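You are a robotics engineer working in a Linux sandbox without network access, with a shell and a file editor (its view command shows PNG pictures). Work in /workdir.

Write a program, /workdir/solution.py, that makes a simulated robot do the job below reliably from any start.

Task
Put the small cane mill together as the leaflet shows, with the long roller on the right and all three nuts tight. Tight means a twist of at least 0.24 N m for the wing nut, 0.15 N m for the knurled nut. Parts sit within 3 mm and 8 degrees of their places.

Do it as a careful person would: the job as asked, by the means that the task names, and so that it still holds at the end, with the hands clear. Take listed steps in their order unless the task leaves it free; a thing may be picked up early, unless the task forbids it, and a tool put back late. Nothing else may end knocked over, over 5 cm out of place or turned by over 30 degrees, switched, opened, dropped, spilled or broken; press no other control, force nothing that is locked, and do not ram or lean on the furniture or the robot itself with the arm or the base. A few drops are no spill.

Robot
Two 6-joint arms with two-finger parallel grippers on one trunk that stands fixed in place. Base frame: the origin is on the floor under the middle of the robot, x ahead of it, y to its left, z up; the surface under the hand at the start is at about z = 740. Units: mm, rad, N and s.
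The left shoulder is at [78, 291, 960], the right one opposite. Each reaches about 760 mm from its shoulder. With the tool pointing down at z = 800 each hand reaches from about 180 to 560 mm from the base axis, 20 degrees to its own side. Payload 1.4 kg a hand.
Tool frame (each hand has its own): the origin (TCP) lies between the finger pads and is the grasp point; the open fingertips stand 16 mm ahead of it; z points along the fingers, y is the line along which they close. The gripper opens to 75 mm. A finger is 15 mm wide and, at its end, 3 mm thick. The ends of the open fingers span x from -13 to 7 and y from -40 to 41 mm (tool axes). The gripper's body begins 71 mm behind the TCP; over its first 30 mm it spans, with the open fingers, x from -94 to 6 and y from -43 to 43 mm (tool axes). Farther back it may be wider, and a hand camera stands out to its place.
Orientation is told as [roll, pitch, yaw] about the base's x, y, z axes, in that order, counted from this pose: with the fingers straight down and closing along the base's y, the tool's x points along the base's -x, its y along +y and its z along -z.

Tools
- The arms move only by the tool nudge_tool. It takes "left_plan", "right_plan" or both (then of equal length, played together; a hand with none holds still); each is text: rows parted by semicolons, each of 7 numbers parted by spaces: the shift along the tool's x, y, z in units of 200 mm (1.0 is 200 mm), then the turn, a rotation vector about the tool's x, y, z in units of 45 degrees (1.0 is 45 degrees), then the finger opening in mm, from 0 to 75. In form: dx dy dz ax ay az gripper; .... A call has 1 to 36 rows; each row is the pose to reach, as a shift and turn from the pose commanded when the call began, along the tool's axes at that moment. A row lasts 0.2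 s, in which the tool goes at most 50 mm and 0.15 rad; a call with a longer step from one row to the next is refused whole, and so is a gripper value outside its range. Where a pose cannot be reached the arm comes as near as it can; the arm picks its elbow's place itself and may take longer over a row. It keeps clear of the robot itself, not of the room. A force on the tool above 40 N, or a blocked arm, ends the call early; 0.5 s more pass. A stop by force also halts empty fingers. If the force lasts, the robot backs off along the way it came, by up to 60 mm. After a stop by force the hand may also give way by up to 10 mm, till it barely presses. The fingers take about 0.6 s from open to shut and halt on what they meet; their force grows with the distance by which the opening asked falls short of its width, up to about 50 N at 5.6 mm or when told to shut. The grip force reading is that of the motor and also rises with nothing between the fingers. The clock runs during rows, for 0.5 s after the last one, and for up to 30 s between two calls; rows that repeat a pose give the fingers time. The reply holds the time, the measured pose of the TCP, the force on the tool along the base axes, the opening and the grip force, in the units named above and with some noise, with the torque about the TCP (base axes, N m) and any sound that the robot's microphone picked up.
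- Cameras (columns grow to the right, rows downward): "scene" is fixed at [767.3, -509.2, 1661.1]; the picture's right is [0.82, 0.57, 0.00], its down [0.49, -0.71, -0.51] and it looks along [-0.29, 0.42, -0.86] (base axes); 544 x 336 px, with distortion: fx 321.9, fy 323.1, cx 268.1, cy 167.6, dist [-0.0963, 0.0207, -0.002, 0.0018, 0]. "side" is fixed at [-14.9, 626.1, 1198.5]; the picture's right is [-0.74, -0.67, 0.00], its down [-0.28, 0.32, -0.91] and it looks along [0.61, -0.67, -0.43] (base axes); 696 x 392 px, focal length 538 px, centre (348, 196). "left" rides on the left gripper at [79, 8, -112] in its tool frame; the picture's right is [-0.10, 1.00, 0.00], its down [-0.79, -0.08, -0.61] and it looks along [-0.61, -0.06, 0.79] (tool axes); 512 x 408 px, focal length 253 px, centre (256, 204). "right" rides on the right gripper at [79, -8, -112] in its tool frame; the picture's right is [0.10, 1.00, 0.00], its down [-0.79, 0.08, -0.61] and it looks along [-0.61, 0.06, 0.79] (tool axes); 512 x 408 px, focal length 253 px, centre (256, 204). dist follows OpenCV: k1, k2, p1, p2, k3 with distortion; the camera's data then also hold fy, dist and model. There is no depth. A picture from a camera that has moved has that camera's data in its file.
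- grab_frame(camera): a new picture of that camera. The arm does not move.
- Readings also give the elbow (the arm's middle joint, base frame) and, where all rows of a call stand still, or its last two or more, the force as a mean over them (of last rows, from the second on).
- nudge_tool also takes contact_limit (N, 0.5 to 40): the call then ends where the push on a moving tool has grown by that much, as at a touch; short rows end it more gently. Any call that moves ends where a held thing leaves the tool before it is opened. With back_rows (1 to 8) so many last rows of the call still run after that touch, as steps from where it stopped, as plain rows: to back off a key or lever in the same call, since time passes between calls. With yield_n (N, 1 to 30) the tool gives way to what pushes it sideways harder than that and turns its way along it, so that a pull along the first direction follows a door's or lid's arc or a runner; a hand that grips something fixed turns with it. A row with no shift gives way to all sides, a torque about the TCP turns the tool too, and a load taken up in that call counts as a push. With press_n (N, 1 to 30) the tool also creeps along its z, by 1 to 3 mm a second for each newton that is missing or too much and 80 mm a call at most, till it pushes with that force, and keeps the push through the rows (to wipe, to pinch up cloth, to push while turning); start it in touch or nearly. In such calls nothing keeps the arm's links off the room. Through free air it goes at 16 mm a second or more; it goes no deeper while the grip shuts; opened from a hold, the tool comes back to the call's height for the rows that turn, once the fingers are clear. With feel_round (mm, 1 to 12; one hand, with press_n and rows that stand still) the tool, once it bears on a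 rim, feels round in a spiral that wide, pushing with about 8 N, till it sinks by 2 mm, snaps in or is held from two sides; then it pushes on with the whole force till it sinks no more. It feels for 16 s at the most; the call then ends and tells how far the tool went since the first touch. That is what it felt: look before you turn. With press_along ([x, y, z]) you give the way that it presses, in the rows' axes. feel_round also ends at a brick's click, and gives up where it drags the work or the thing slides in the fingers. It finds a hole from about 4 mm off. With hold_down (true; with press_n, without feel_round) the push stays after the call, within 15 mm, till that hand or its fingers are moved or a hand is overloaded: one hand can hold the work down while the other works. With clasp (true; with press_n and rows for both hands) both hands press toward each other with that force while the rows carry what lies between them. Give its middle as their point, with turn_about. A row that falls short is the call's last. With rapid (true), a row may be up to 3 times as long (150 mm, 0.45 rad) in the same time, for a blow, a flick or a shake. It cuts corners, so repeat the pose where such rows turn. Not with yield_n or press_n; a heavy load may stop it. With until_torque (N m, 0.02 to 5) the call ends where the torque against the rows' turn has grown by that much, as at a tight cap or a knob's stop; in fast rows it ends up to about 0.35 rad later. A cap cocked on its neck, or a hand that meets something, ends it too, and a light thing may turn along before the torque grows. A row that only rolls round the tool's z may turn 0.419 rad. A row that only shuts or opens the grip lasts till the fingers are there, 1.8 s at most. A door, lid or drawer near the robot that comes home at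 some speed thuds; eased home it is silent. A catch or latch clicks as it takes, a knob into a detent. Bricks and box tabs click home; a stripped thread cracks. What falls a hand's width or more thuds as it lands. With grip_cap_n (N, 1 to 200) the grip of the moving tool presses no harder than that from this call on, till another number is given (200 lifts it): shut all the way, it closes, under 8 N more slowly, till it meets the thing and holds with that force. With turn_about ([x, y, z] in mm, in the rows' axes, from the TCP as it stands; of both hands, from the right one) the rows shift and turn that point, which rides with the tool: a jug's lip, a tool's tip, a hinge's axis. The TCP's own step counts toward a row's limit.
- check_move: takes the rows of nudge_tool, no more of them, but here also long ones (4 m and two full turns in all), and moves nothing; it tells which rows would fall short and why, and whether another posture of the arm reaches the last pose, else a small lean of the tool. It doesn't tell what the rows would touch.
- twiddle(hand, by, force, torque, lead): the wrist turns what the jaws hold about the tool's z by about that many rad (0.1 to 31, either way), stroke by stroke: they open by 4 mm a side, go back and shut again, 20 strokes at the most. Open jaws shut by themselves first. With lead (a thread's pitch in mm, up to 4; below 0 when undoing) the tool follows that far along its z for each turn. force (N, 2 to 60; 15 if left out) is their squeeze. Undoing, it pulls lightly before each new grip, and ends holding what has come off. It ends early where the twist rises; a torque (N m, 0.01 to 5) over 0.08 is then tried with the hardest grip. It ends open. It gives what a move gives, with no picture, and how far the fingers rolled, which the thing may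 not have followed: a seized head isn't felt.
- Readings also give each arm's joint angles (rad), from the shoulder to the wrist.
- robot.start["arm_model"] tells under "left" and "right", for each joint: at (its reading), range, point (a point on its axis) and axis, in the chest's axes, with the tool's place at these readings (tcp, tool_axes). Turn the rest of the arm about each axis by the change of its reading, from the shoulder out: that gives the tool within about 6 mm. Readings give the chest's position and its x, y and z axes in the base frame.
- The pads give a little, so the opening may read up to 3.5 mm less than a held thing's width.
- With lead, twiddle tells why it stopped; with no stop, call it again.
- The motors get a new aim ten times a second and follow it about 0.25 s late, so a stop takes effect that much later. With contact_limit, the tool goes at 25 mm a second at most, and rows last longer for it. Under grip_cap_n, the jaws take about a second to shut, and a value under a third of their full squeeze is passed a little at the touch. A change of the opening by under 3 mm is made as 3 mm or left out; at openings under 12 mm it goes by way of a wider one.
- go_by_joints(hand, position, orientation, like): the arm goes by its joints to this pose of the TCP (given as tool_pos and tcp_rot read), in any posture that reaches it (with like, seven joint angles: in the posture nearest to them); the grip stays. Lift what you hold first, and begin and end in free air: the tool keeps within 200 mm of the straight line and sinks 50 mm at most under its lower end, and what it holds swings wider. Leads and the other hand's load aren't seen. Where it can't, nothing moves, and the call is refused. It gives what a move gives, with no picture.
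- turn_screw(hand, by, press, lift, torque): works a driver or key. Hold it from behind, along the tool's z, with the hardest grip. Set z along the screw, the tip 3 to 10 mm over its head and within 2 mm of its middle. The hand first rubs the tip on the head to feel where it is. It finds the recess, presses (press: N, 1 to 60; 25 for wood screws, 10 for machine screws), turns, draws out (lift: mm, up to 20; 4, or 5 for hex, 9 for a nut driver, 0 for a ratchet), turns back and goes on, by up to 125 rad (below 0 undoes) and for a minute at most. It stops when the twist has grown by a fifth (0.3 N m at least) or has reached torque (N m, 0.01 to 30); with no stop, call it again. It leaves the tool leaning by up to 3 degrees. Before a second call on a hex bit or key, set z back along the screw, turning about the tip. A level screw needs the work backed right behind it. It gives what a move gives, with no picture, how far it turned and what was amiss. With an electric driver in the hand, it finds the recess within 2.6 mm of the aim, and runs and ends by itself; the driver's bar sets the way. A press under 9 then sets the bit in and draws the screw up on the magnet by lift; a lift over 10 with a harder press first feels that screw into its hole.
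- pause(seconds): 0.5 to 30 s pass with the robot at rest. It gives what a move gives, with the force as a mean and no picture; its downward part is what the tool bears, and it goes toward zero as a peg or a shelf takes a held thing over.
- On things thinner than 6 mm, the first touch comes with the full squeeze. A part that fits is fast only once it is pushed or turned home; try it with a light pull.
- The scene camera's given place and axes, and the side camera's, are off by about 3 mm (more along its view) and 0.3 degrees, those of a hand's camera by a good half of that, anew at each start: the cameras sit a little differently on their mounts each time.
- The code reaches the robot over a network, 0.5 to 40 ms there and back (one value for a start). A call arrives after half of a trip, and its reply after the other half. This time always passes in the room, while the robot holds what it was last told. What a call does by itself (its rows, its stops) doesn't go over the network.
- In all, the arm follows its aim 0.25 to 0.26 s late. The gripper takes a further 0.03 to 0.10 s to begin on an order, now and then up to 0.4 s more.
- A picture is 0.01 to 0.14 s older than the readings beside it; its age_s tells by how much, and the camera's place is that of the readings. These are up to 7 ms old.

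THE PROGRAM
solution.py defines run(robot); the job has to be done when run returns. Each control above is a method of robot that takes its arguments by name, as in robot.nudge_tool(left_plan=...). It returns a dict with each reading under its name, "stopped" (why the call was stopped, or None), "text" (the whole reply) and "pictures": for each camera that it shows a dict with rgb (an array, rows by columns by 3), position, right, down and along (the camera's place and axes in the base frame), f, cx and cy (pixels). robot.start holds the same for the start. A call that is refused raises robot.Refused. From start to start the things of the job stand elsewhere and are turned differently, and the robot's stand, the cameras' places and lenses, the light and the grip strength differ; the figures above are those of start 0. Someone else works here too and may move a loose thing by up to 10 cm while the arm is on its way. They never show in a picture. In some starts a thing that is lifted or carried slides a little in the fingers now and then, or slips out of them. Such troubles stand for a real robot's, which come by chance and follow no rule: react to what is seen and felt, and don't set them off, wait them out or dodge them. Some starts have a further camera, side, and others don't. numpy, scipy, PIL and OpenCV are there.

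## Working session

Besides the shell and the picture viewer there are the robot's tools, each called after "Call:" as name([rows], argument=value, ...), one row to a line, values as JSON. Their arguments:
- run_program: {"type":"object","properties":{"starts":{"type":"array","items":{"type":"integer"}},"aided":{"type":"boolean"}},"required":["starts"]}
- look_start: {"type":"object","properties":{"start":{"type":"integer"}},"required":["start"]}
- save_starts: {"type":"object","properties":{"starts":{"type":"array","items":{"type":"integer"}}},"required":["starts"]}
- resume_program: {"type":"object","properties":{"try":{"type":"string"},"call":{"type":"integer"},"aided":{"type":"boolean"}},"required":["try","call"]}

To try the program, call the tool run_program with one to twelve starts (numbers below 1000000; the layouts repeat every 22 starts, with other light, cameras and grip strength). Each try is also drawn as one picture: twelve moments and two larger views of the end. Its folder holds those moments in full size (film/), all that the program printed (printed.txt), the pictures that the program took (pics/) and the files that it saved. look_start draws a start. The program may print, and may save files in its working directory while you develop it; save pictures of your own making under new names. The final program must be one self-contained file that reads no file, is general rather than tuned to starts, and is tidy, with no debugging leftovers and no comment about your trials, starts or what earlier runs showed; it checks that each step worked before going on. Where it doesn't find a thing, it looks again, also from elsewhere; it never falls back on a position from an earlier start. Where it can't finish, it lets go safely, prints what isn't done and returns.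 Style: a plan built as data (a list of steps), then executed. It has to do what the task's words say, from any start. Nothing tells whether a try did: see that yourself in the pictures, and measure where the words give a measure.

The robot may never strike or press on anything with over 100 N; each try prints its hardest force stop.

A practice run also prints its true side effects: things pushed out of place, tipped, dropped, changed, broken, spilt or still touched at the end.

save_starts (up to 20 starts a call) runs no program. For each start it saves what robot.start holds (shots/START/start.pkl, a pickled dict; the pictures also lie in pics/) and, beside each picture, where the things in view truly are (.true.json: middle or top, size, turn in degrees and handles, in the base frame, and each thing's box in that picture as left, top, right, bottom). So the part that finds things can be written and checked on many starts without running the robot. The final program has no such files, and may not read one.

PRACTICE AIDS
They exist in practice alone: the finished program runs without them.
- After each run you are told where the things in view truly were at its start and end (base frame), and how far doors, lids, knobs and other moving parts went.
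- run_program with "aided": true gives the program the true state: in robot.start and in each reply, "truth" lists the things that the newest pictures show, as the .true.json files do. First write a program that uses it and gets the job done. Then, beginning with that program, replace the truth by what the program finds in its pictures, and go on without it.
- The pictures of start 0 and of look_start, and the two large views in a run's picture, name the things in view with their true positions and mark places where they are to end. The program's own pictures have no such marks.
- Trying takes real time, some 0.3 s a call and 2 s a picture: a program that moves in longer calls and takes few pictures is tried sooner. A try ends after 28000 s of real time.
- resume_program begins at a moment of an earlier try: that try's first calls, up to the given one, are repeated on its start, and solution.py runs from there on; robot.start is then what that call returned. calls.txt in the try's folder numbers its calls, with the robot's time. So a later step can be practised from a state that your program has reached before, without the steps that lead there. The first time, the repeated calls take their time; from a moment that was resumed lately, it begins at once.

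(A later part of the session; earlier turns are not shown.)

```bash
cd /workdir && cat src/50_arm.py src/60_world.py
```

```text
# -------------------------------------------------------------------------------------- arms

class Arm(Frame):
    """One arm: moves it in spite of its soft, sticky joints, and estimates where its tool truly is.

    The true pose is the read one with constant joint offsets, a misplaced foot, and a stray
    error that changes with the posture.
    """

    STIFFNESS = np.array([80.0, 80, 80, 10, 10, 10])
    FRICTION = np.array([0.007, 0.013, 0.016, 0.017, 0.017, 0.014])
    SAG = np.array([0, -0.004, -0.003, 0, 0, 0])
    FLEX = 1 / 12
    STRAY = np.array([4, 4, 4, 0.008, 0.008, 0.008])
    RUN_UP = np.array([0.011, -0.02, -0.018, 0.038, 0.028, 0.025])
    JOINTS = [0, 1, 3, 4, 5, 6]

    def __init__(self, robot, belief, side):
        self.robot, self.belief, self.side, self.linkage = robot, belief, side, Linkage(side)
        self.errors = np.zeros(18)
        self.slot = belief.enrol(self, [*[0.02] * 3, *[0.045] * 3, *[8] * 3, *[0.01] * 3, *self.STRAY])
        self.held, self.width, self.origin, self.weight = None, 0.0, None, 0.0
        self.trail, self.doubt, self.eased_at = np.zeros(6), np.zeros((7, 7)), np.zeros(6)
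        self.fingers = [Thing(belief, kind, self) for kind in ('finger -', 'finger +')]
        self.parts = [*self.fingers, Thing(belief, 'palm', self), Thing(belief, 'camera', self)]
        self.read(robot.start)
        self.aim, self.seen_at, self.seen_lead, self.grip = self.q, self.q, 0, self.opening
        data = robot.start['pictures'][side]
        axes = Rotation.from_matrix(np.transpose([data['right'], data['down'], data['along']])).as_matrix()
        mount = inverse(self.linkage.forward(self.q)) @ pose(data['position'], axes)
        self.camera = Frame(belief, self, mount, [1.8] * 3 + [0.003] * 3)

    def read(self, reply):
        def value(name):
            return np.array(reply[f'{self.side}_{name}'], float)

        axes = Rotation.from_euler('xyz', value('tcp_rot')).as_matrix() @ FINGERS_DOWN
        self.q = self.linkage.solve(pose(value('tool_pos'), axes))
        self.opening, self.force, self.moment = float(value('opening')), value('force'), value('moment')
        for finger, side in zip(self.fingers, both(0.5)):
            finger.local = pose((0, side * self.opening, 0))

    # where the tool truly is

    def fade(self, q):
        """How much of the stray error that was last seen still holds at this posture."""
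        return np.exp(-np.linalg.norm(q - self.seen_at) ** 2 / 2)

    def true_pose(self, q):
        offsets, foot, stray = self.errors.reshape(3, 6)
        T, stray = self.linkage.forward(q + offsets), stray * self.fade(q)
        position = T[:3, 3] + foot[:3] + np.cross(foot[3:], T[:3, 3] - self.linkage.foot) + stray[:3]
        return pose(position, rot(foot[3:] + stray[3:]) @ T[:3, :3])

    @property
    def bent(self):
        """The joint angles with the links' flexing taken off."""
        return self.q - self.FLEX * (self.aim - self.q)

    @property
    def pose(self):
        return self.true_pose(self.bent)

    def jacobian(self):
        T, points, axes = self.linkage.chain(self.q + self.errors[:6])
        J = np.zeros((6, Belief.SIZE))
        J[:, self.slot] = np.hstack([twists(axes, points), adjoint(pose(self.linkage.foot)), adjoint(pose(T[:3, 3]))])
        return J

    def correct(self, change):
        self.errors = self.errors + change

    def catch_up(self):
        """Lets the stray error grow uncertain by the way that the arm has gone since."""
        slot, fade = slice(self.slot.stop - 6, self.slot.stop), self.fade(self.bent)
        self.errors[12:] *= fade
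        self.belief.transform(slot, fade * np.eye(Belief.SIZE)[slot])
        change = 2 * np.linalg.norm(self.bent - self.seen_at) + 3 * np.linalg.norm(self.aim - self.q - self.seen_lead)
        self.belief.loosen(slot, self.STRAY * min(1.2, 0.08 + change))
        self.seen_at, self.seen_lead = self.bent, self.aim - self.q

    def posture(self, T):
        """The joint angles to be read when the tool truly stands at this pose."""
        asked = T
        for _ in range(3):
            q = self.linkage.solve(asked) - self.errors[:6]
            asked = self.linkage.forward(q + self.errors[:6]) @ inverse(self.true_pose(q)) @ T
        return self.linkage.solve(asked) - self.errors[:6]

    # moving

    def effort(self, force=(0, 0, 0), torque=(0, 0, 0), point=None, q=None):
        """How far the joints' aims must lead for the tool to exert this force and torque."""
        q = self.q if q is None else q
        J = self.linkage.jacobian(q, self.linkage.forward(q)[:3, 3] + (0 if point is None else point - self.position))
        return (J[:3].T @ force / 1000 + J[3:].T @ torque) / self.STIFFNESS

    def send(self, aims, grips=None, **options):
        """Plays the joint aims as rows, with one opening for all or one for each; tells why it was stopped."""
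        rows, last = [], self.aim
        for aim, grip in zip(aims, np.broadcast_to(self.grip if grips is None else grips, len(aims))):
            step = difference(self.linkage.forward(last), self.linkage.forward(aim))
            count = int(max(np.linalg.norm(step[:3]) / 42, np.linalg.norm(step[3:]) / 0.14)) + 1
            rows.extend((row, np.clip(grip, 0, 75)) for row in np.linspace(last, aim, count + 1)[1:])
            last = aim
        for first in range(0, len(rows), 36):
            start, batch = self.linkage.forward(self.aim), rows[first:first + 36]
            steps = (np.r_[difference(start, self.linkage.forward(aim)) / np.repeat([200, np.pi / 4], 3), grip]
                     for aim, grip in batch)
            plan = ';'.join(' '.join(f'{value:.6f}' for value in step) for step in steps)
            reply = self.robot.nudge_tool(**{self.side + '_plan': plan}, **options)
            self.aim, self.grip = batch[-1]
            self.read(reply)
            if reply['stopped'] or any('out of reach' in key for key in reply):
                self.jump(self.q)
                return reply['stopped'] or 'out of reach'
        return None

    def jump(self, q):
        """Goes by the joints, which also makes the commanded pose known again."""
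        T, like = self.linkage.forward(q), np.zeros(7)
        like[self.JOINTS], self.aim = q, q
        angles = Rotation.from_matrix(T[:3, :3] @ FINGERS_DOWN).as_euler('xyz')
        self.read(self.robot.go_by_joints(hand=self.side, position=T[:3, 3].tolist(), orientation=angles.tolist(),
                                          like=like.tolist()))

    def lead(self, q, way):
        """The aim that drags the joints through this posture, each in its way from -1 to 1."""
        load = self.effort(self.weight * UP, q=q)
        friction = self.FRICTION + 0.15 * abs(load) + 3 * abs(self.effort(UP, q=q)) * SHOULDER
        return q + self.SAG + load + way * friction

    def leads(self, postures, push=0):
        """The aims that take the joints from the first posture through the others, pushing down with this force."""
        ways = np.clip(np.diff(postures, axis=0) / 0.001, -1, 1)
        return [self.lead(q, way) + self.effort(-push * UP, q=q) for q, way in zip(postures[1:], ways)]

    def move(self, aims, grips=None):
        stop = self.send(aims, grips)
        if stop:
            raise Trouble(f'the {self.side} arm was stopped: {stop}')

    def follow(self, postures):
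        """Goes through the postures, one for each row, and comes to rest with slack joints."""
        aims = self.leads([self.q, *postures])
        self.move(aims + aims[-1:] + [self.lead(postures[-1], 0)])

    def drag(self, poses, push=0, **options):
        """Goes from the first true pose through the others and stays tense; tells why it was stopped."""
        aims = self.leads([self.posture(T) for T in poses], push)
        return self.send(aims + aims[-1:], **options)

    def line(self, start, goal, pace):
        """Postures along the straight way between two true poses, this many millimetres apart."""
        step = difference(start, goal)
        count = int(max(np.linalg.norm(step[:3]), 280 * np.linalg.norm(step[3:])) / pace) + 2
        return [self.posture(between(start, goal, share)) for share in np.linspace(0, 1, count + 1)[1:]]

    def glide(self, goal, pace=6):
        self.follow(self.line(self.pose, goal, pace))

    def lift(self, height):
        """Goes straight up by at least about this much."""
        goal, sag = shifted(self.pose, height * UP), 0
        for _ in range(3):
            self.glide(shifted(goal, sag * UP), 4)
            sag += goal[2, 3] - self.position[2]
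            if goal[2, 3] - self.position[2] < 6:
                return
        raise Trouble(f'the {self.side} hand does not come up')

    def bear(self, weight):
        """Takes a load on or off."""
        self.weight = weight
        self.doubt[6], self.doubt[:, 6] = 0, 0
        self.doubt[6, 6] = (0.2 * weight) ** 2

    def slack(self):
        """The aim at which the joints push on nothing."""
        return self.lead(self.bent + self.FLEX * (self.lead(self.q, 0) - self.q), 0)

    def relax(self):
        for _ in range(1 + (abs(self.aim - self.slack()).max() > 0.08)):
            self.move(np.linspace(self.aim, self.slack(), 3)[1:])

    def swoop(self, point):
        """How a point in the hand moves for each millimetre that the shoulder alone raises it, and that turn."""
        way = self.linkage.jacobian(self.q, point - self.position + self.linkage.forward(self.q)[:3, 3])[:3, 1]
        return way / way[2], SHOULDER / way[2]

    def dip(self, depth, point):
        """Lowers a point in the hand by the shoulder alone, so that no other joint slips."""
        start = self.aim + self.lead(self.q, SHOULDER) - self.lead(self.q, 0)
        aims = list(np.linspace(start, start - depth * self.swoop(point)[1], int(depth / 2) + 2))
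        self.move(aims + aims[-1:])

    def press(self, force, point):
        """Pushes straight down at this point, then goes slack."""
        aim = self.lead(self.q, SHOULDER) + self.effort(-force * UP, point=point)
        self.send([*np.linspace(self.aim, aim, 3 + int(force / 8))[1:], aim, aim])
        self.relax()

    def ease(self, goal):
        """Comes down on a true pose precisely: from a little above, every joint always turning the same way."""
        q = self.posture(goal)
        q = q + self.FLEX * (self.lead(q, 0) - q)
        back = self.RUN_UP.copy()
        J = self.linkage.jacobian(q, goal[:3, 3])[:2]
        back[4] *= -np.sign(J[:, 4] @ J[:, 0])
        way = -np.sign(back)
        start = [self.lead(each, np.sign(q + back - self.q)) for each in np.linspace(self.q, q + back, 3)[1:]]
        final = [self.lead(q + share * back, way) + self.trail for share in (1, 0.5, 0)]
        self.move(start + start[-1:] + final + final[-1:] * 3 + [self.lead(q, 0)])
        self.adapt(q)

    def adapt(self, q):
        """Learns from how far an easing missed this posture how the joints trail and what the load weighs."""
        self.doubt[:6, :6] += np.eye(6) * min(0.006, 0.0012 + 0.01 * np.linalg.norm(q - self.eased_at)) ** 2
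        causes = np.c_[np.eye(6), self.effort(UP)]
        gain = self.doubt @ causes.T @ np.linalg.inv(causes @ self.doubt @ causes.T + 0.002 ** 2 * np.eye(6))
        change = gain @ np.clip(q - self.q, -0.025, 0.025)
        self.trail, self.weight = np.clip(self.trail + change[:6], -0.02, 0.02), self.weight + change[6]
        self.doubt, self.eased_at = self.doubt - gain @ causes @ self.doubt, q

        self.move([self.aim] * 2, opening)


# ------------------------------------------------------------------------------------- world

# How each kind of thing stands: its heights over the table, the turn after which it looks the
# same, and the share of its edges that must show for it to count as found.
Stance = namedtuple('Stance', 'heights period share')
STANCES = {
    'mill': Stance([0], 4 * QUARTER, 0.34),
    'plate': Stance([12, 0], 2 * QUARTER, 0.45),
    'crank': Stance([0], 4 * QUARTER, 0.38),
    'gear': Stance([0], QUARTER, 0.2),
    'long roller': Stance([8], QUARTER, 0.33),
    'short roller': Stance([8], QUARTER, 0.33),
    'bush': Stance([0], 0, 0.38),
    'knurled nut': Stance([0], 0, 0.38),
    'strainer': Stance([0], 0, 0.38),
    'wing nut': Stance([0], 2 * QUARTER, 0.35),
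}
LOOKALIKES = [['plate'], ['crank'], ['gear'], ['long roller', 'short roller'], ['bush', 'knurled nut'],
              ['strainer', 'wing nut']]
NUDGE = np.array([3, 3, 0.5, 0.02, 0.02, 0.15])
SLIP = np.array([2.5, 0.2, 2.5, 0.01, 0.08, 0.02])
Find = namedtuple('Find', 'merit pose')


def standing(position=3.0, yaw=0.1):
    """The uncertainty of something that stands on the table."""
    return np.array([position, position, 0.25, 0.003, 0.003, yaw])


def yaws(kind, step):
    period = STANCES[kind].period
    return np.linspace(0, period, max(1, round(period / step)), endpoint=False)


def best_fit(fits):
    return max(fits, key=lambda fit: fit.share if fit else -1)


class World:
    """What is known of the table and the hands, kept up to date by pictures."""

    GRAIN = np.diag(np.square([0.08] * 3 + [0.0015] * 3))
    LIKELY, SURE = 0.22, 0.34

    def __init__(self, robot, kinds):
        self.robot, self.belief = robot, Belief()
        self.left, self.right = self.arms = [Arm(robot, self.belief, side) for side in ('left', 'right')]
        self.mill, self.rest, self.block = (Thing(self.belief, kind) for kind in ('mill', 'rest', 'block'))
        self.things, self.lost = [], [Thing(self.belief, kind) for kind in kinds]
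        self.fitted, self.steadying = {}, None

    def other(self, arm):
        return self.arms[arm is self.left]

    def loose(self, kind):
        return [thing for thing in self.things if thing.kind == kind and thing.parent is None]

    def on_mill(self, thing):
        """A thing's pose in the mill's axes."""
        return inverse(self.mill.pose) @ thing.pose

    def admit(self, thing, parent, T, sigmas):
        thing.put(parent, T, sigmas)
        self.things += [thing] * (thing not in self.things)
        self.lost = [each for each in self.lost if each is not thing]

    def lose(self, thing):
        thing.put(None, thing.pose, [0] * 6)
        self.things.remove(thing)
        self.lost.append(thing)

    # following things

    def fitter(self, picture, shape, but=None):
        bodies = picture.hands + [(thing.shape, thing.pose) for thing in self.things if thing is not but]
        return Fitter(picture, shape, bodies)

    def shoot(self, arm, but=None):
        """A new picture from this arm's camera, placed by the fingers and the standing things that it shows."""
        arm.catch_up()
        picture = Picture(self.robot.grab_frame(camera=arm.side)['pictures'][arm.side], arm.camera)
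        if not arm.held:
            for finger in arm.fingers:
                self.sight(picture, finger)
        self.refresh(picture)
        for thing in self.things:
            if thing is not but and not isinstance(thing.parent, Arm):
                self.sight(picture, thing)
        return picture

    def refresh(self, picture):
        picture.fix()
        picture.hands = [(part.shape, part.pose) for arm in self.arms for part in arm.parts
                         if part.kind != 'camera' or arm.camera is not picture.camera]

    def doubt(self, picture, thing):
        """The covariance of a thing's pose as this picture's camera sees it."""
        rows = self.belief.relation(thing, picture.camera)
        return rows @ self.belief.spread @ rows.T + self.GRAIN

    def match(self, picture, thing, turn=0.0, jolt=np.zeros((6, 6)), widest=np.inf):
        """Fits a thing to the picture near where it is expected."""
        spread = self.doubt(picture, thing) + jolt @ jolt.T
        return self.fitter(picture, thing.shape, thing).fit(thing.pose @ flat_pose(yaw=turn), spread, widest)

    def learn(self, picture, thing, fit):
        if fit and fit.share > self.LIKELY:
            self.belief.observe(thing, picture.camera, inverse(picture.pose) @ fit.pose, self.doubt(picture, thing), fit.spread)
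            self.refresh(picture) if picture.hands else picture.fix()
        return fit

    def sight(self, picture, thing):
        """Learns from a thing's edges if they are there; returns the fit, or None if too little shows."""
        return self.learn(picture, thing, self.match(picture, thing))

    def track(self, picture, thing, jolt):
        """Fits a thing that may have been moved along the jolt's columns; also tells whether it was."""
        steady = self.match(picture, thing)
        for scale in (1, 2.5):
            moved = steady and self.match(picture, thing, jolt=scale * jolt)
            if moved and moved.share > max(self.SURE, steady.share + 0.15):
                self.belief.loosen(thing.slot, scale * jolt)
                return moved, True
            if not steady or steady.share > self.SURE:
                break
        return steady, False

    def follow_held(self, picture, thing, settled):
        """A held thing's own camera shows whether it has slid, but cannot well tell how far off it is."""
        slip = adjoint(inverse(thing.local) @ pose(NIB)) * SLIP
        if not settled:
            self.belief.loosen(thing.slot, np.c_[slip / 8, np.diag([0.3] * 3 + [0.005] * 3)])
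        fit, slid = self.track(picture, thing, slip)
        if slid or not settled:
            self.learn(picture, thing, fit)
            sight = unit(apply(inverse(thing.pose), picture.eye) - thing.shape.centre)
            self.belief.loosen(thing.slot, np.r_[1.2 * sight, 0, 0, 0][:, None])
        return fit

    def follow_turned(self, picture, thing, jolt):
        """Finds a thing again that may be turned by any angle."""
        self.belief.loosen(thing.slot, jolt)
        turns = yaws(thing.kind, 15 * DEG) if thing.shape.girth < 40 else [0]
        fit = best_fit(self.match(picture, thing, turn) for turn in turns)
        if fit and fit.share > self.LIKELY:
            turn = wrap(yaw_of(inverse(thing.pose) @ fit.pose), STANCES[thing.kind].period or 1e-6)
            thing.local = thing.local @ flat_pose(yaw=turn)
        return self.sight(picture, thing)

    def look(self, arm, thing, settled=True):
        """Takes a picture and learns from it, last about this thing; tells whether that showed."""
        picture = self.shoot(arm, thing)
        if thing.parent is arm:
            fit = self.follow_held(picture, thing, settled)
        elif isinstance(thing.parent, Arm):
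            self.belief.loosen(thing.slot, [0.1] * 3 + [0.002] * 3)
            fit = self.sight(picture, thing)
        elif not settled:
            fit = self.follow_turned(picture, thing, [0, 0, 0, 0, 0, 0.15] if thing.parent else NUDGE)
        elif thing.parent:
            fit = self.sight(picture, thing)
        else:
            fit = self.learn(picture, thing, self.track(picture, thing, np.diag(NUDGE))[0])
        return self.shows(picture, thing, fit)

    def shows(self, picture, thing, fit):
        """The mill's own edges must not pass for those of a part."""
        if not fit or fit.share < self.LIKELY:
            return False
        return thing.shape.colours[0] == 'green' or self.fitter(picture, thing.shape, thing).greenness(fit.pose) < 0.5

    # finding things

    def charts(self, pictures):
        """Each picture's colour maps, with what is known already left out."""
        masks = (sum(picture.outline(*body) for body in self.fitter(picture, None).screens) for picture in pictures)
        return [picture.colours(cv2.dilate(mask, np.ones((3, 3))) > 0) for picture, mask in zip(pictures, masks)]

    def votes(self, kind, pictures, charts):
        """The poses at which this kind's colours best stand out in the pictures, each with its score."""
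        shape, probes = SHAPES[kind], SHAPES[kind].probes()
        colour, points = next(iter(probes.items()))
        middle = points[:, 2].mean() * UP
        heart = {colour: points[np.argsort(np.linalg.norm(points - middle, axis=1))[:6]]}
        ring = {colour: middle + [(shape.girth + 12) * rot_z(a)[0] for a in np.arange(10) * np.pi / 5]}

        def vote(spots, yaw, probes):
            evidence = np.vstack([picture.sample(chart[colour], spots, points @ rot_z(-yaw))
                                  for picture, chart in zip(pictures, charts) for colour, points in probes.items()])
            return evidence.sum(0) / (abs(evidence).sum(0) + 0.5 * len(evidence) / len(pictures))

        def contrast(spots):
            return vote(spots, 0, heart) > np.maximum(vote(spots, 0, ring) + 0.4, 0)

        found = []
        for height in STANCES[kind].heights:
            spots = bench(max(3, shape.radius / 25)) + height * UP
            spots = np.vstack([part[contrast(part)] for part in np.array_split(spots, 4)])[:20000]
            if not len(spots):
                continue
            turns = yaws(kind, 8 / shape.girth)
            scores = np.array([vote(spots, yaw, probes) for yaw in turns])
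            best, turn = scores.max(0) - 0.3 * (vote(spots, 0, ring) + 0.8), turns[scores.argmax(0)]
            for _ in range(7):
                k = best.argmax()
                if best[k] > 0.15:
                    found.append((best[k], flat_pose(*spots[k], turn[k])))
                best[np.linalg.norm(spots - spots[k], axis=1) < 1.3 * shape.girth] = -1
        return found

    def find_mill(self, picture):
        """Looks for the mill's base, which then tells every later picture where its camera is."""
        for _, guess in self.votes('mill', [picture], self.charts([picture]))[:2]:
            self.mill.put(None, guess, standing(25, 0.15))
            fit = self.match(picture, self.mill, widest=8)
            if fit and fit.share > STANCES['mill'].share:
                self.learn(picture, self.mill, fit)
                self.things.append(self.mill)
                return True
        return False

    def judge(self, kind, vote, guess, pictures):
        """Fits a thing of this kind near the guess in the clearest pictures; None if it is not there."""
        shape = SHAPES[kind]
        fitters = [self.fitter(picture, shape) for picture in pictures]
        fitters.sort(key=lambda fitter: -len(fitter.visible(guess)[0]) / np.linalg.norm(fitter.picture.eye - guess[:3, 3]))
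        turns = yaws(kind, 15 * DEG) if shape.girth < 40 else [0]
        spread = np.diag(np.square(standing(3.5, 0.12 if shape.girth < 40 else 0.05)))
        best = best_fit(fitters[0].fit(guess @ flat_pose(yaw=turn), spread) for turn in turns)
        if not best:
            return None
        spread = np.diag(np.square(standing(2, 0.05)))
        fits = [best, *filter(None, (fitter.fit(best.pose, spread) for fitter in fitters[1:3]))]
        share, telltale = np.average([(fit.share, fit.telltale) for fit in fits], 0, [fit.count for fit in fits])
        return Find(share + (telltale + vote) / 2, upright(best.pose)) if share > STANCES[kind].share else None

    def search(self, pictures):
        """Looks for the lost things in the pictures, the big ones first."""
        for kinds in LOOKALIKES:
            wanted, sites = [thing for thing in self.lost if thing.kind in kinds], []
            charts = wanted and self.charts(pictures)
            for kind in sorted({thing.kind for thing in wanted}):
                finds = (self.judge(kind, *candidate, pictures) for candidate in self.votes(kind, pictures, charts))
                for find in sorted(filter(None, finds), key=lambda find: -find.merit):
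                    near = (site for site in sites for other in site.values()
                            if np.linalg.norm(other.pose[:2, 3] - find.pose[:2, 3]) < 1.4 * SHAPES[kind].girth)
                    site = next(near, {})
                    sites += [site] * (not site)
                    site.setdefault(kind, find)
            merits = [[site[thing.kind].merit if thing.kind in site else 0 for site in sites] for thing in wanted]
            for row, column in zip(*linear_sum_assignment(merits, maximize=True)) if sites else ():
                if merits[row][column]:
                    self.admit(wanted[row], None, sites[column][wanted[row].kind].pose, standing())
                    self.add_stand(wanted[row])

    def add_stand(self, thing):
        """The plate lies on a rest and the two rollers stand in a block."""
        rollers = [roller.position for roller in self.loose('long roller') + self.loose('short roller')]
        if thing.kind == 'plate' and thing.position[2] > TABLE + 6:
            self.admit(self.rest, None, shifted(thing.pose, -12 * UP), standing())
        elif 'roller' in thing.kind and len(rollers) == 2:
            middle, (dx, dy, _) = np.mean(rollers, 0), rollers[1] - rollers[0]
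            self.admit(self.block, None, flat_pose(*middle[:2], TABLE, np.arctan2(dy, dx)), standing())
```

```bash
cd /workdir && cat src/70_routes.py src/75_grips.py src/80_handling.py
```

```text
# ------------------------------------------------------------------------------------ routes

def grip_pose(point, heading, tilt):
    """The tool's pose with the middle of its fingertips at this point."""
    R = tool_axes(heading, tilt)
    return pose(point - R @ NIB, R)


def bearing(arm, point):
    return np.arctan2(*(point - arm.linkage.foot)[1::-1])


def strain(arm, T):
    """How awkward this tool pose is for the arm; infinite if it is out of reach."""
    q = arm.linkage.solve(shifted(T, -arm.errors[6:9])) - arm.errors[:6]
    ends = np.minimum(q - Linkage.LOW, Linkage.HIGH - q)
    if arm.linkage.room(q) < 0.08:
        return np.inf
    return (max(0, 1.15 - q[2]) / 0.25) ** 2 + ((np.maximum(0.25 - ends, 0) / 0.15) ** 2).sum() + 0.3 * (q[4] - QUARTER) ** 2


def hand_parts(arm, opening):
    return [(part.shape, pose((0, side * opening, 0))) for part, side in zip(arm.parts, (-0.5, 0.5, 0, 0))]


class Room:
    """Tells how far a hand, and what it holds, stays from everything else."""

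    REACH = 40.0
    LEAST = np.array([[-0.4, -0.4, 8, 8], [-0.3, -0.3, 4, 4]])
    COMFORT = np.array([[12, 12, 28, 28], [0, 0, 14, 14]])

    def __init__(self, world, arm, opening=None, ignore=None, alone=False):
        self.parts = hand_parts(arm, max(arm.opening, arm.grip) if opening is None else opening)
        if arm.held and arm.held is not ignore:
            self.parts.append((arm.held.shape, arm.held.local))
        others = [] if alone else world.other(arm).parts
        self.bodies = [(thing.shape, inverse(thing.pose)) for thing in world.things + others
                       if thing is not arm.held and thing is not ignore]

    def reserve(self, arm, opening, T):
        """Keeps free the place that another hand will take at this pose."""
        self.bodies += [(shape, inverse(T @ local)) for shape, local in hand_parts(arm, opening)]

    def gap(self, part, P):
        least = self.REACH
        for shape, back in self.bodies:
            if np.linalg.norm(apply(back @ P, part.centre) - shape.centre) < shape.radius + part.radius + least:
                least = min(least, shape.gap(apply(back @ P, part.skin), max(least, 0)))
        return least

    def gaps(self, T):
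        """The free space round each of the hand's parts, and half its height, with the tool at this pose."""
        placed = [(part, T @ local) for part, local in self.parts]
        return np.array([[self.gap(part, P) for part, P in placed],
                         [((part.skin @ P[2, :3]).min() + P[2, 3] - TABLE) / 2 for part, P in placed]])

    def crowding(self, T):
        gaps = self.gaps(T)[:, :4]
        return np.inf if (gaps < self.LEAST).any() else ((np.maximum(self.COMFORT - gaps, 0) / 7) ** 2).sum()


def cheapest(options, extra):
    """Of (cost, choice) pairs, the one that costs least once the extra cost of its choice is added."""
    best = (np.inf, None)
    for cost, choice in sorted(options, key=lambda option: option[0]):
        if cost >= best[0]:
            break
        cost += extra(choice)
        if cost < best[0]:
            best = (cost, choice)
    return best


def stride(arm, a, b, pace):
    """Postures from a to b, at most about this many millimetres apart and closer at both ends."""
    step = difference(arm.linkage.forward(a), arm.linkage.forward(b))
    count = int(1.5 * max(np.linalg.norm(step[:3]), 250 * np.linalg.norm(step[3:]), 200 * abs(b - a).max()) / pace) + 1
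    return [a + (b - a) * (1 - np.cos(angle)) / 2 for angle in np.linspace(0, np.pi, count + 1)[1:]]


def raised(arm, q, level):
    """A posture with the tool lifted to this height, and drawn in as far as that takes."""
    T = arm.true_pose(q)
    if level < T[2, 3] + 5:
        return q
    inward = unit((arm.linkage.foot - T[:3, 3]) * [1, 1, 0])
    postures = [arm.posture(shifted(T, (level - T[2, 3]) * UP + way * inward)) for way in range(0, 150, 10)]
    return next((each for each in postures if each[2] > min(q[2], 0.75)), postures[-1]).clip(Linkage.LOW + 0.04, Linkage.HIGH - 0.04)


def travel(world, arm, goal, margin=22):
    """Takes the tool to a true pose over the lowest way that keeps clear of everything."""
    room, start, end = Room(world, arm), arm.q, arm.posture(goal)
    ends = [(T[:3, 3], room.gaps(T)) for T in (arm.pose, goal)]
    home = arm.posture(parking(arm))

    def squeeze(corners):
        worst = 0
        for q in (q for a, b in zip(corners, corners[1:]) for q in stride(arm, a, b, 22)):
            T = arm.true_pose(q)
            needed = np.min([gaps + 0.25 * np.linalg.norm(T[:3, 3] - at) - 3 for at, gaps in ends], 0)
            worst = max(worst, (np.minimum(needed, margin) - room.gaps(T)).max())
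            if worst > 12:
                return np.inf
        return worst

    low = min(at[2] for at, _ in ends)
    ways = [(0.01 * (level - low) + 3 * len(via), [start, raised(arm, start, level), *via, raised(arm, end, level), end])
            for level in np.arange(low, max(low, 1080) + 1, 25) for via in ([], [home])]
    _, corners = cheapest(ways, squeeze)
    if corners is None:
        raise Trouble(f'no free way for the {arm.side} arm')
    arm.follow([q for a, b in zip(corners, corners[1:]) if a is not b for q in stride(arm, a, b, 30)])


def parking(arm):
    return pose((300, -380 * arm.linkage.sign, 1020), tool_axes(0, 0))


def park(world, arm):
    if arm is not world.steadying and np.linalg.norm(arm.position - parking(arm)[:3, 3]) > 40:
        arm.grip = 75
        travel(world, arm, parking(arm))


def overlook(world, arm, point):
    """Brings this arm's camera high over a point on the table, which then shows clear of the fingers."""
    options, arm.grip, room = [], 75, Room(world, arm, 75)
    for turn, tilt, height in itertools.product((-20, 0, 20), range(-12, 55, 6), (220, 260)):
        R = tool_axes(bearing(arm, point) + turn * DEG, tilt * DEG)
        sight, eye = R @ [-0.34, 0, 0.94], R @ arm.camera.local[:3, 3]
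        T = pose(point + sight * (eye[2] + height) / sight[2] - eye, R)
        options.append((strain(arm, T) + abs(tilt) / 15 + abs(turn) / 40 + height / 40, T))
    _, T = cheapest(options, lambda T: 0 if room.gaps(T).min() > 25 else np.inf)
    if T is not None:
        travel(world, arm, T)
    return T is not None


def watch(world, arm, point, depth=0):
    """Brings this arm's camera to where it sees the point well, while the other hand may go down by the depth."""
    other, arm.grip = world.other(arm), 75
    room, across = Room(world, arm), unit(point - other.camera.position)
    screens = list(room.bodies)
    for rise in (-depth, 35):
        room.reserve(other, other.opening + 18, shifted(other.pose, rise * UP))
    ring = point + np.array([(12 * np.cos(a), 12 * np.sin(a), 3) for a in np.arange(8) * np.pi / 4])

    def view(T):
        eye = apply(T, arm.camera.local[:3, 3])
        hidden = sum(shape.hides(apply(back, ring), apply(back, eye), 2) for shape, back in screens) > 0
        least = min(room.gaps(T).min(), room.REACH)
        return np.inf if least < 18 else 6 * hidden.mean() + (room.REACH - least) / 8

    options = []
    for turn, tilt, ahead in itertools.product(range(-75, 76, 15), range(0, 61, 12), (80, 110, 140, 180)):
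        R = tool_axes(bearing(arm, point) + turn * DEG, tilt * DEG)
        T = pose(point - ahead * R[:, 2], R)
        alike = unit(point - apply(T, arm.camera.local[:3, 3])) @ across
        options.append((strain(arm, T) / 2 + ahead / 50 + 5 * alike ** 2 + abs(tilt - 30) / 30, T))
    _, T = cheapest(options, view)
    if T is not None:
        travel(world, arm, T)
    return T is not None


# ------------------------------------------------------------------------------------- grips

# Where the fingertips go on a thing, the tool's headings that come to the same there, the width that
# the fingers meet and how far that may vary, and the least tilt that keeps the hand off the rest of it.
Grip = namedtuple('Grip', 'point headings width leeway tilt', defaults=[3.5, 0])
ROUND, SQUARE = tuple(np.arange(24) * 15 * DEG), tuple(np.arange(4) * QUARTER)
GRIPS = {
    'strainer': [Grip((0, 0, 17), ROUND, 28.6)],
    'bush': [Grip((0, 0, 13.5), ROUND, 25.2)],
    'short roller': [Grip((0, 0, 88), SQUARE, 8.2)],
    'long roller': [Grip((0, 0, 92), SQUARE, 8.2)],
    'plate': [Grip((0, 0, 2.5), SQUARE[::2], 32)],
    'wing nut': [Grip((0, 0, 4), SQUARE[::2], 15.5)],
    'gear': [Grip((0, 0, 12), SQUARE, 17)],
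    'crank': [Grip((42, 0, 4), (0,), 11, tilt=20 * DEG), Grip((42, 0, 4), (np.pi,), 11)],
    'knurled nut': [Grip((0, 0, 4), ROUND, 25)],
}
KNOB_GRIPS = [Grip((102.1, 0, 28), (heading,), 22.4) for heading in ROUND]
# These will do for moving a thing on the table, but are not exact enough for fitting it.
ROUGH_GRIPS = {'crank': KNOB_GRIPS, 'gear': [Grip((0, 0, 12), ROUND, 21, 7)]}
WEIGHTS = {'short roller': 5.5, 'long roller': 5.6, 'plate': 4.0, 'crank': 1.3, 'gear': 0.8, 'bush': 0.4}
GAPE = 18
Hold = namedtuple('Hold', 'arm grip tilt')
Carry = namedtuple('Carry', 'cost arm grip tool goal')


class Place:
    """The ways to hold a thing that stands at one of these poses, and what each costs."""

    def __init__(self, world, thing, poses, grips, care=1):
        self.rooms = {(arm, width): Room(world, arm, width + GAPE, thing, alone=True)
                      for arm in world.arms for width in {grip.width for grip in grips}}
        self.options, self.chosen, self.pose = {}, {}, poses[0]
        for arm, grip, S in itertools.product(world.arms, grips, poses):
            point = apply(S, grip.point)
            headings = [yaw_of(S) + turn for turn in grip.headings if np.cos(yaw_of(S) + turn - bearing(arm, point)) > -0.2]
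            for heading, tilt in itertools.product(headings, np.arange(grip.tilt, 71 * DEG, 5 * DEG)):
                T = grip_pose(point, heading, tilt)
                cost = care * max(strain(arm, T), strain(arm, shifted(T, 40 * UP)))
                if cost < np.inf:
                    self.options.setdefault(Hold(arm, grip, tilt), []).append((cost, T))

    def least(self, hold):
        return min(cost for cost, _ in self.options[hold])

    def best(self, hold):
        """The cost, with the room round the hand counted in, and the tool's pose."""
        if hold not in self.chosen:
            self.chosen[hold] = cheapest(self.options[hold], self.rooms[hold.arm, hold.grip.width].crowding)
        return self.chosen[hold]


def plan_carry(start, end):
    """The best way to carry a thing from one place to another; the tool's pose is in the thing's axes."""
    def extra(hold):
        return sum(place.best(hold)[0] - place.least(hold) for place in (start, end))

    cost, hold = cheapest([(((hold.tilt - 0.4) / 0.4) ** 2 + start.least(hold) + end.least(hold), hold)
                           for hold in start.options if hold in end.options], extra)
    if hold is None:
        return Carry(np.inf, None, None, None, None)
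    tool = inverse(start.pose) @ start.best(hold)[1]
    return Carry(cost, hold.arm, hold.grip, tool, end.best(hold)[1] @ inverse(tool))


def free_spots(world, thing):
    """Poses on the table with room round the thing, the handiest first."""
    room = Room(world, world.left, ignore=thing, alone=True)
    spots = [flat_pose(x, y, TABLE, yaw) @ flat_pose(-thing.shape.centre[0])
             for x in range(340, 560, 50) for y in range(-420, 421, 60) for yaw in yaws(thing.kind, 30 * DEG)]

    def remoteness(T):
        middle = apply(T, thing.shape.centre)
        reach = min(np.linalg.norm((middle - arm.linkage.foot)[:2]) for arm in world.arms)
        return abs(reach - 390) + 0.3 * np.linalg.norm(middle - thing.position)

    return (T for T in sorted(spots, key=remoteness) if room.gap(thing.shape, T) > 30)


def plan_relay(world, thing, end, bound):
    """The first leg of a carry by way of the table, if both legs together cost less than the bound."""
    grips = GRIPS[thing.kind] + ROUGH_GRIPS.get(thing.kind, [])
    start, best = Place(world, thing, [upright(thing.pose)], grips), None
    for count, T in enumerate(free_spots(world, thing)):
        if best and bound < 4 + count / 6:
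            break
        onward = plan_carry(Place(world, thing, [T], GRIPS[thing.kind]), end).cost
        leg = onward < bound and plan_carry(start, Place(world, thing, [T], grips))
        if leg and leg.cost + onward < bound:
            best, bound = leg, leg.cost + onward
    return best


Sweep = namedtuple('Sweep', 'arm first last tilt')
NUT_GAPE = {'wing nut': 54, 'knurled nut': 44}


def nut_hold(nut, heading, tilt):
    return grip_pose(nut.position + 7 * UP, heading, tilt)


def plan_sweep(world, nut, arms):
    """The arm, tilt and run of headings with which a nut is best turned."""
    options = []
    for arm, tilt in itertools.product(arms, np.array([26, 32, 38, 46, 54]) * DEG):
        room = Room(world, arm, NUT_GAPE[nut.kind], nut, alone=not world.steadying)
        headings = bearing(arm, nut.position) + np.arange(60, -61, -5) * DEG
        tools = [nut_hold(nut, heading, tilt) for heading in headings]
        free = [strain(arm, T) < 4 and (room.gaps(T)[0] > [2, 2, 12, 12]).all() for T in tools]
        for usable, run in itertools.groupby(zip(free, headings), lambda pair: pair[0]):
            run = [heading for _, heading in run]
            if usable and len(run) > 6:
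                options.append((run[0] - run[-1] - 1.5 * abs(tilt - 32 * DEG), Sweep(arm, run[0], run[-1], tilt)))
    if not options:
        raise Trouble(f'no hand can turn the {nut.kind}')
    return max(options, key=lambda option: option[0])[1]


# ---------------------------------------------------------------------------------- handling

VIEWS = [
    [(470, -90), (430, -330), (620, -300), (470, 90), (430, 300), (620, 220)],
    [(330, -150), (600, -60), (600, -460), (380, -460), (330, 130), (640, 60), (570, 380), (350, 400)],
]


def survey(world, rounds, done):
    """Looks over the table, one round of points after another, until that has done what was wanted."""
    for points in rounds:
        views = []
        for x, y in points:
            arm = world.arms[int(y < 0)]
            park(world, world.other(arm))
            if overlook(world, arm, np.array([x, y, TABLE])):
                picture = world.shoot(arm)
                if world.things or world.find_mill(picture):
                    views.append((picture, world.mill.pose))
        if views:
            world.search([picture.carry(world.mill.pose @ inverse(then)) for picture, then in views])
        if done():
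            return True
    return False


def find(world, kind):
    """Looks for a lost thing, first where it was last and then all over the table."""
    def found():
        return bool(world.loose(kind))

    places = [thing.position[:2] for thing in world.lost if thing.kind == kind and thing.position.any()]
    near = [[place + step for step in steps] for place in places for steps in ([(0, 0)], [(-70, 0), (50, -80), (50, 80)])]
    if not found() and not survey(world, near + VIEWS, found):
        raise Trouble(f'the {kind} is nowhere to be seen')


def tool_on(thing, carry, rise=0):
    """The tool's pose for a grip on a standing thing, or so much above that."""
    level = upright(thing.pose)
    return shifted(level @ carry.tool, apply(thing.pose, carry.grip.point) - apply(level, carry.grip.point) + rise * UP)


def clearance(thing, point):
    """How far the fingertips must rise from this point of a thing to be well above it."""
    skin = thing.shape.skin
    return skin[np.linalg.norm((skin - point)[:, :2], axis=1) < 30, 2].max() - point[2] + 16


def confirm(world, arm, thing, settled=True):
    if not world.look(arm, thing, settled) and not world.look(arm, thing, False):
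        if thing.parent is None:
            world.lose(thing)
        raise Trouble(f'the {thing.kind} is not where it was')


def inspect(world, thing, carry):
    """Takes a close look at a thing from well above."""
    park(world, world.other(carry.arm))
    carry.arm.grip = 75
    travel(world, carry.arm, tool_on(thing, carry, clearance(thing, carry.grip.point) + 30))
    confirm(world, carry.arm, thing, False)


def grasp(world, thing, carry):
    arm, grip = carry.arm, carry.grip
    park(world, world.other(arm))
    arm.grip = grip.width + GAPE + 4
    travel(world, arm, tool_on(thing, carry, clearance(thing, grip.point)))
    confirm(world, arm, thing)
    arm.glide(tool_on(thing, carry, 12))
    for tolerance in (1.3, 1.6, 2, 2.5, 3):
        arm.ease(tool_on(thing, carry))
        confirm(world, arm, thing)
        if np.linalg.norm(apply(arm.pose, NIB) - apply(thing.pose, grip.point)) < tolerance:
            break
    arm.set_grip(0)
    if abs(arm.opening - grip.width) > grip.leeway:
        raise Trouble(f'the fingers shut to {arm.opening:.0f} mm on the {thing.kind}')


def take(world, thing, carry):
    arm = carry.arm
    grasp(world, thing, carry)
    world.look(arm, thing)
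    arm.held, arm.width, arm.origin = thing, arm.opening, upright(thing.pose)
    thing.hand_to(arm, [0.1] * 3 + [0.004] * 3)
    arm.bear(WEIGHTS.get(thing.kind, 0.1))
    arm.lift(35)
    check_held(world, arm, False)


def check_held(world, arm, settled=True):
    if arm.opening < arm.width / 2:
        raise Trouble(f'the {arm.held.kind} has slipped out of the fingers')
    if not world.look(arm, arm.held, settled) and not world.look(arm, arm.held, False):
        raise Trouble(f'the {arm.held.kind} does not show in the fingers')


def let_go(world, arm, parent, T, sigmas):
    """Opens the fingers on a thing that now stands at this pose, and rises clear of it."""
    thing = arm.held
    point = apply(inverse(thing.local), NIB)
    arm.bear(0)
    arm.relax()
    arm.set_grip(arm.width + GAPE)
    arm.held = None
    world.admit(thing, parent, T, sigmas)
    arm.lift(clearance(thing, point) + 4)


def set_down(world, arm, T):
    """Stands the held thing at this pose in the room; a roller goes back into its hole."""
    thing = arm.held
    rim = 14 * ('roller' in thing.kind)

    def tool(rise):
        return shifted(T, rise * UP) @ inverse(thing.local)

    travel(world, arm, tool(rim + 25))
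    check_held(world, arm, False)
    for _ in range(1 + 2 * bool(rim)):
        arm.ease(tool(rim + 5))
    arm.dip(thing.position[2] - T[2, 3] + 4, thing.position)
    let_go(world, arm, None, flat_pose(*thing.position[:2], T[2, 3], yaw_of(thing.pose)), standing())
    confirm(world, arm, thing, False)


def fetch(world, kind, goals):
    """Takes up a thing of this kind in a grip that suits one of the goals on the mill; returns the hand and that goal."""
    def places(thing):
        return (Place(world, thing, [upright(thing.pose)], GRIPS[kind]),
                Place(world, thing, [world.mill.pose @ goal for goal in goals], GRIPS[kind], care=2))

    def first_sight(thing):
        carry = plan_carry(*places(thing))
        if not carry.arm:
            start = Place(world, thing, [upright(thing.pose)], GRIPS[kind] + ROUGH_GRIPS.get(kind, []))
            carry = plan_carry(start, start)._replace(cost=1e3)
        return carry, thing

    find(world, kind)
    carry, thing = min(map(first_sight, world.loose(kind)), key=lambda option: option[0].cost if option[0].arm else np.inf)
    if not carry.arm:
        raise Trouble(f'no hand reaches the {kind}')
    inspect(world, thing, carry)
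    for relays_left in (2, 1, 0):
        start, end = places(thing)
        carry = plan_carry(start, end)
        leg = relays_left and carry.cost > 8 and 'roller' not in kind and plan_relay(world, thing, end, carry.cost - 4)
        if not leg:
            break
        take(world, thing, leg)
        set_down(world, leg.arm, upright(leg.goal))
    if not carry.arm:
        raise Trouble(f'no hand can carry the {kind} to its place')
    goal = inverse(world.mill.pose) @ carry.goal
    take(world, thing, carry)
    return carry.arm, flat_pose(*goals[0][:3, 3], yaw_of(goal))
```

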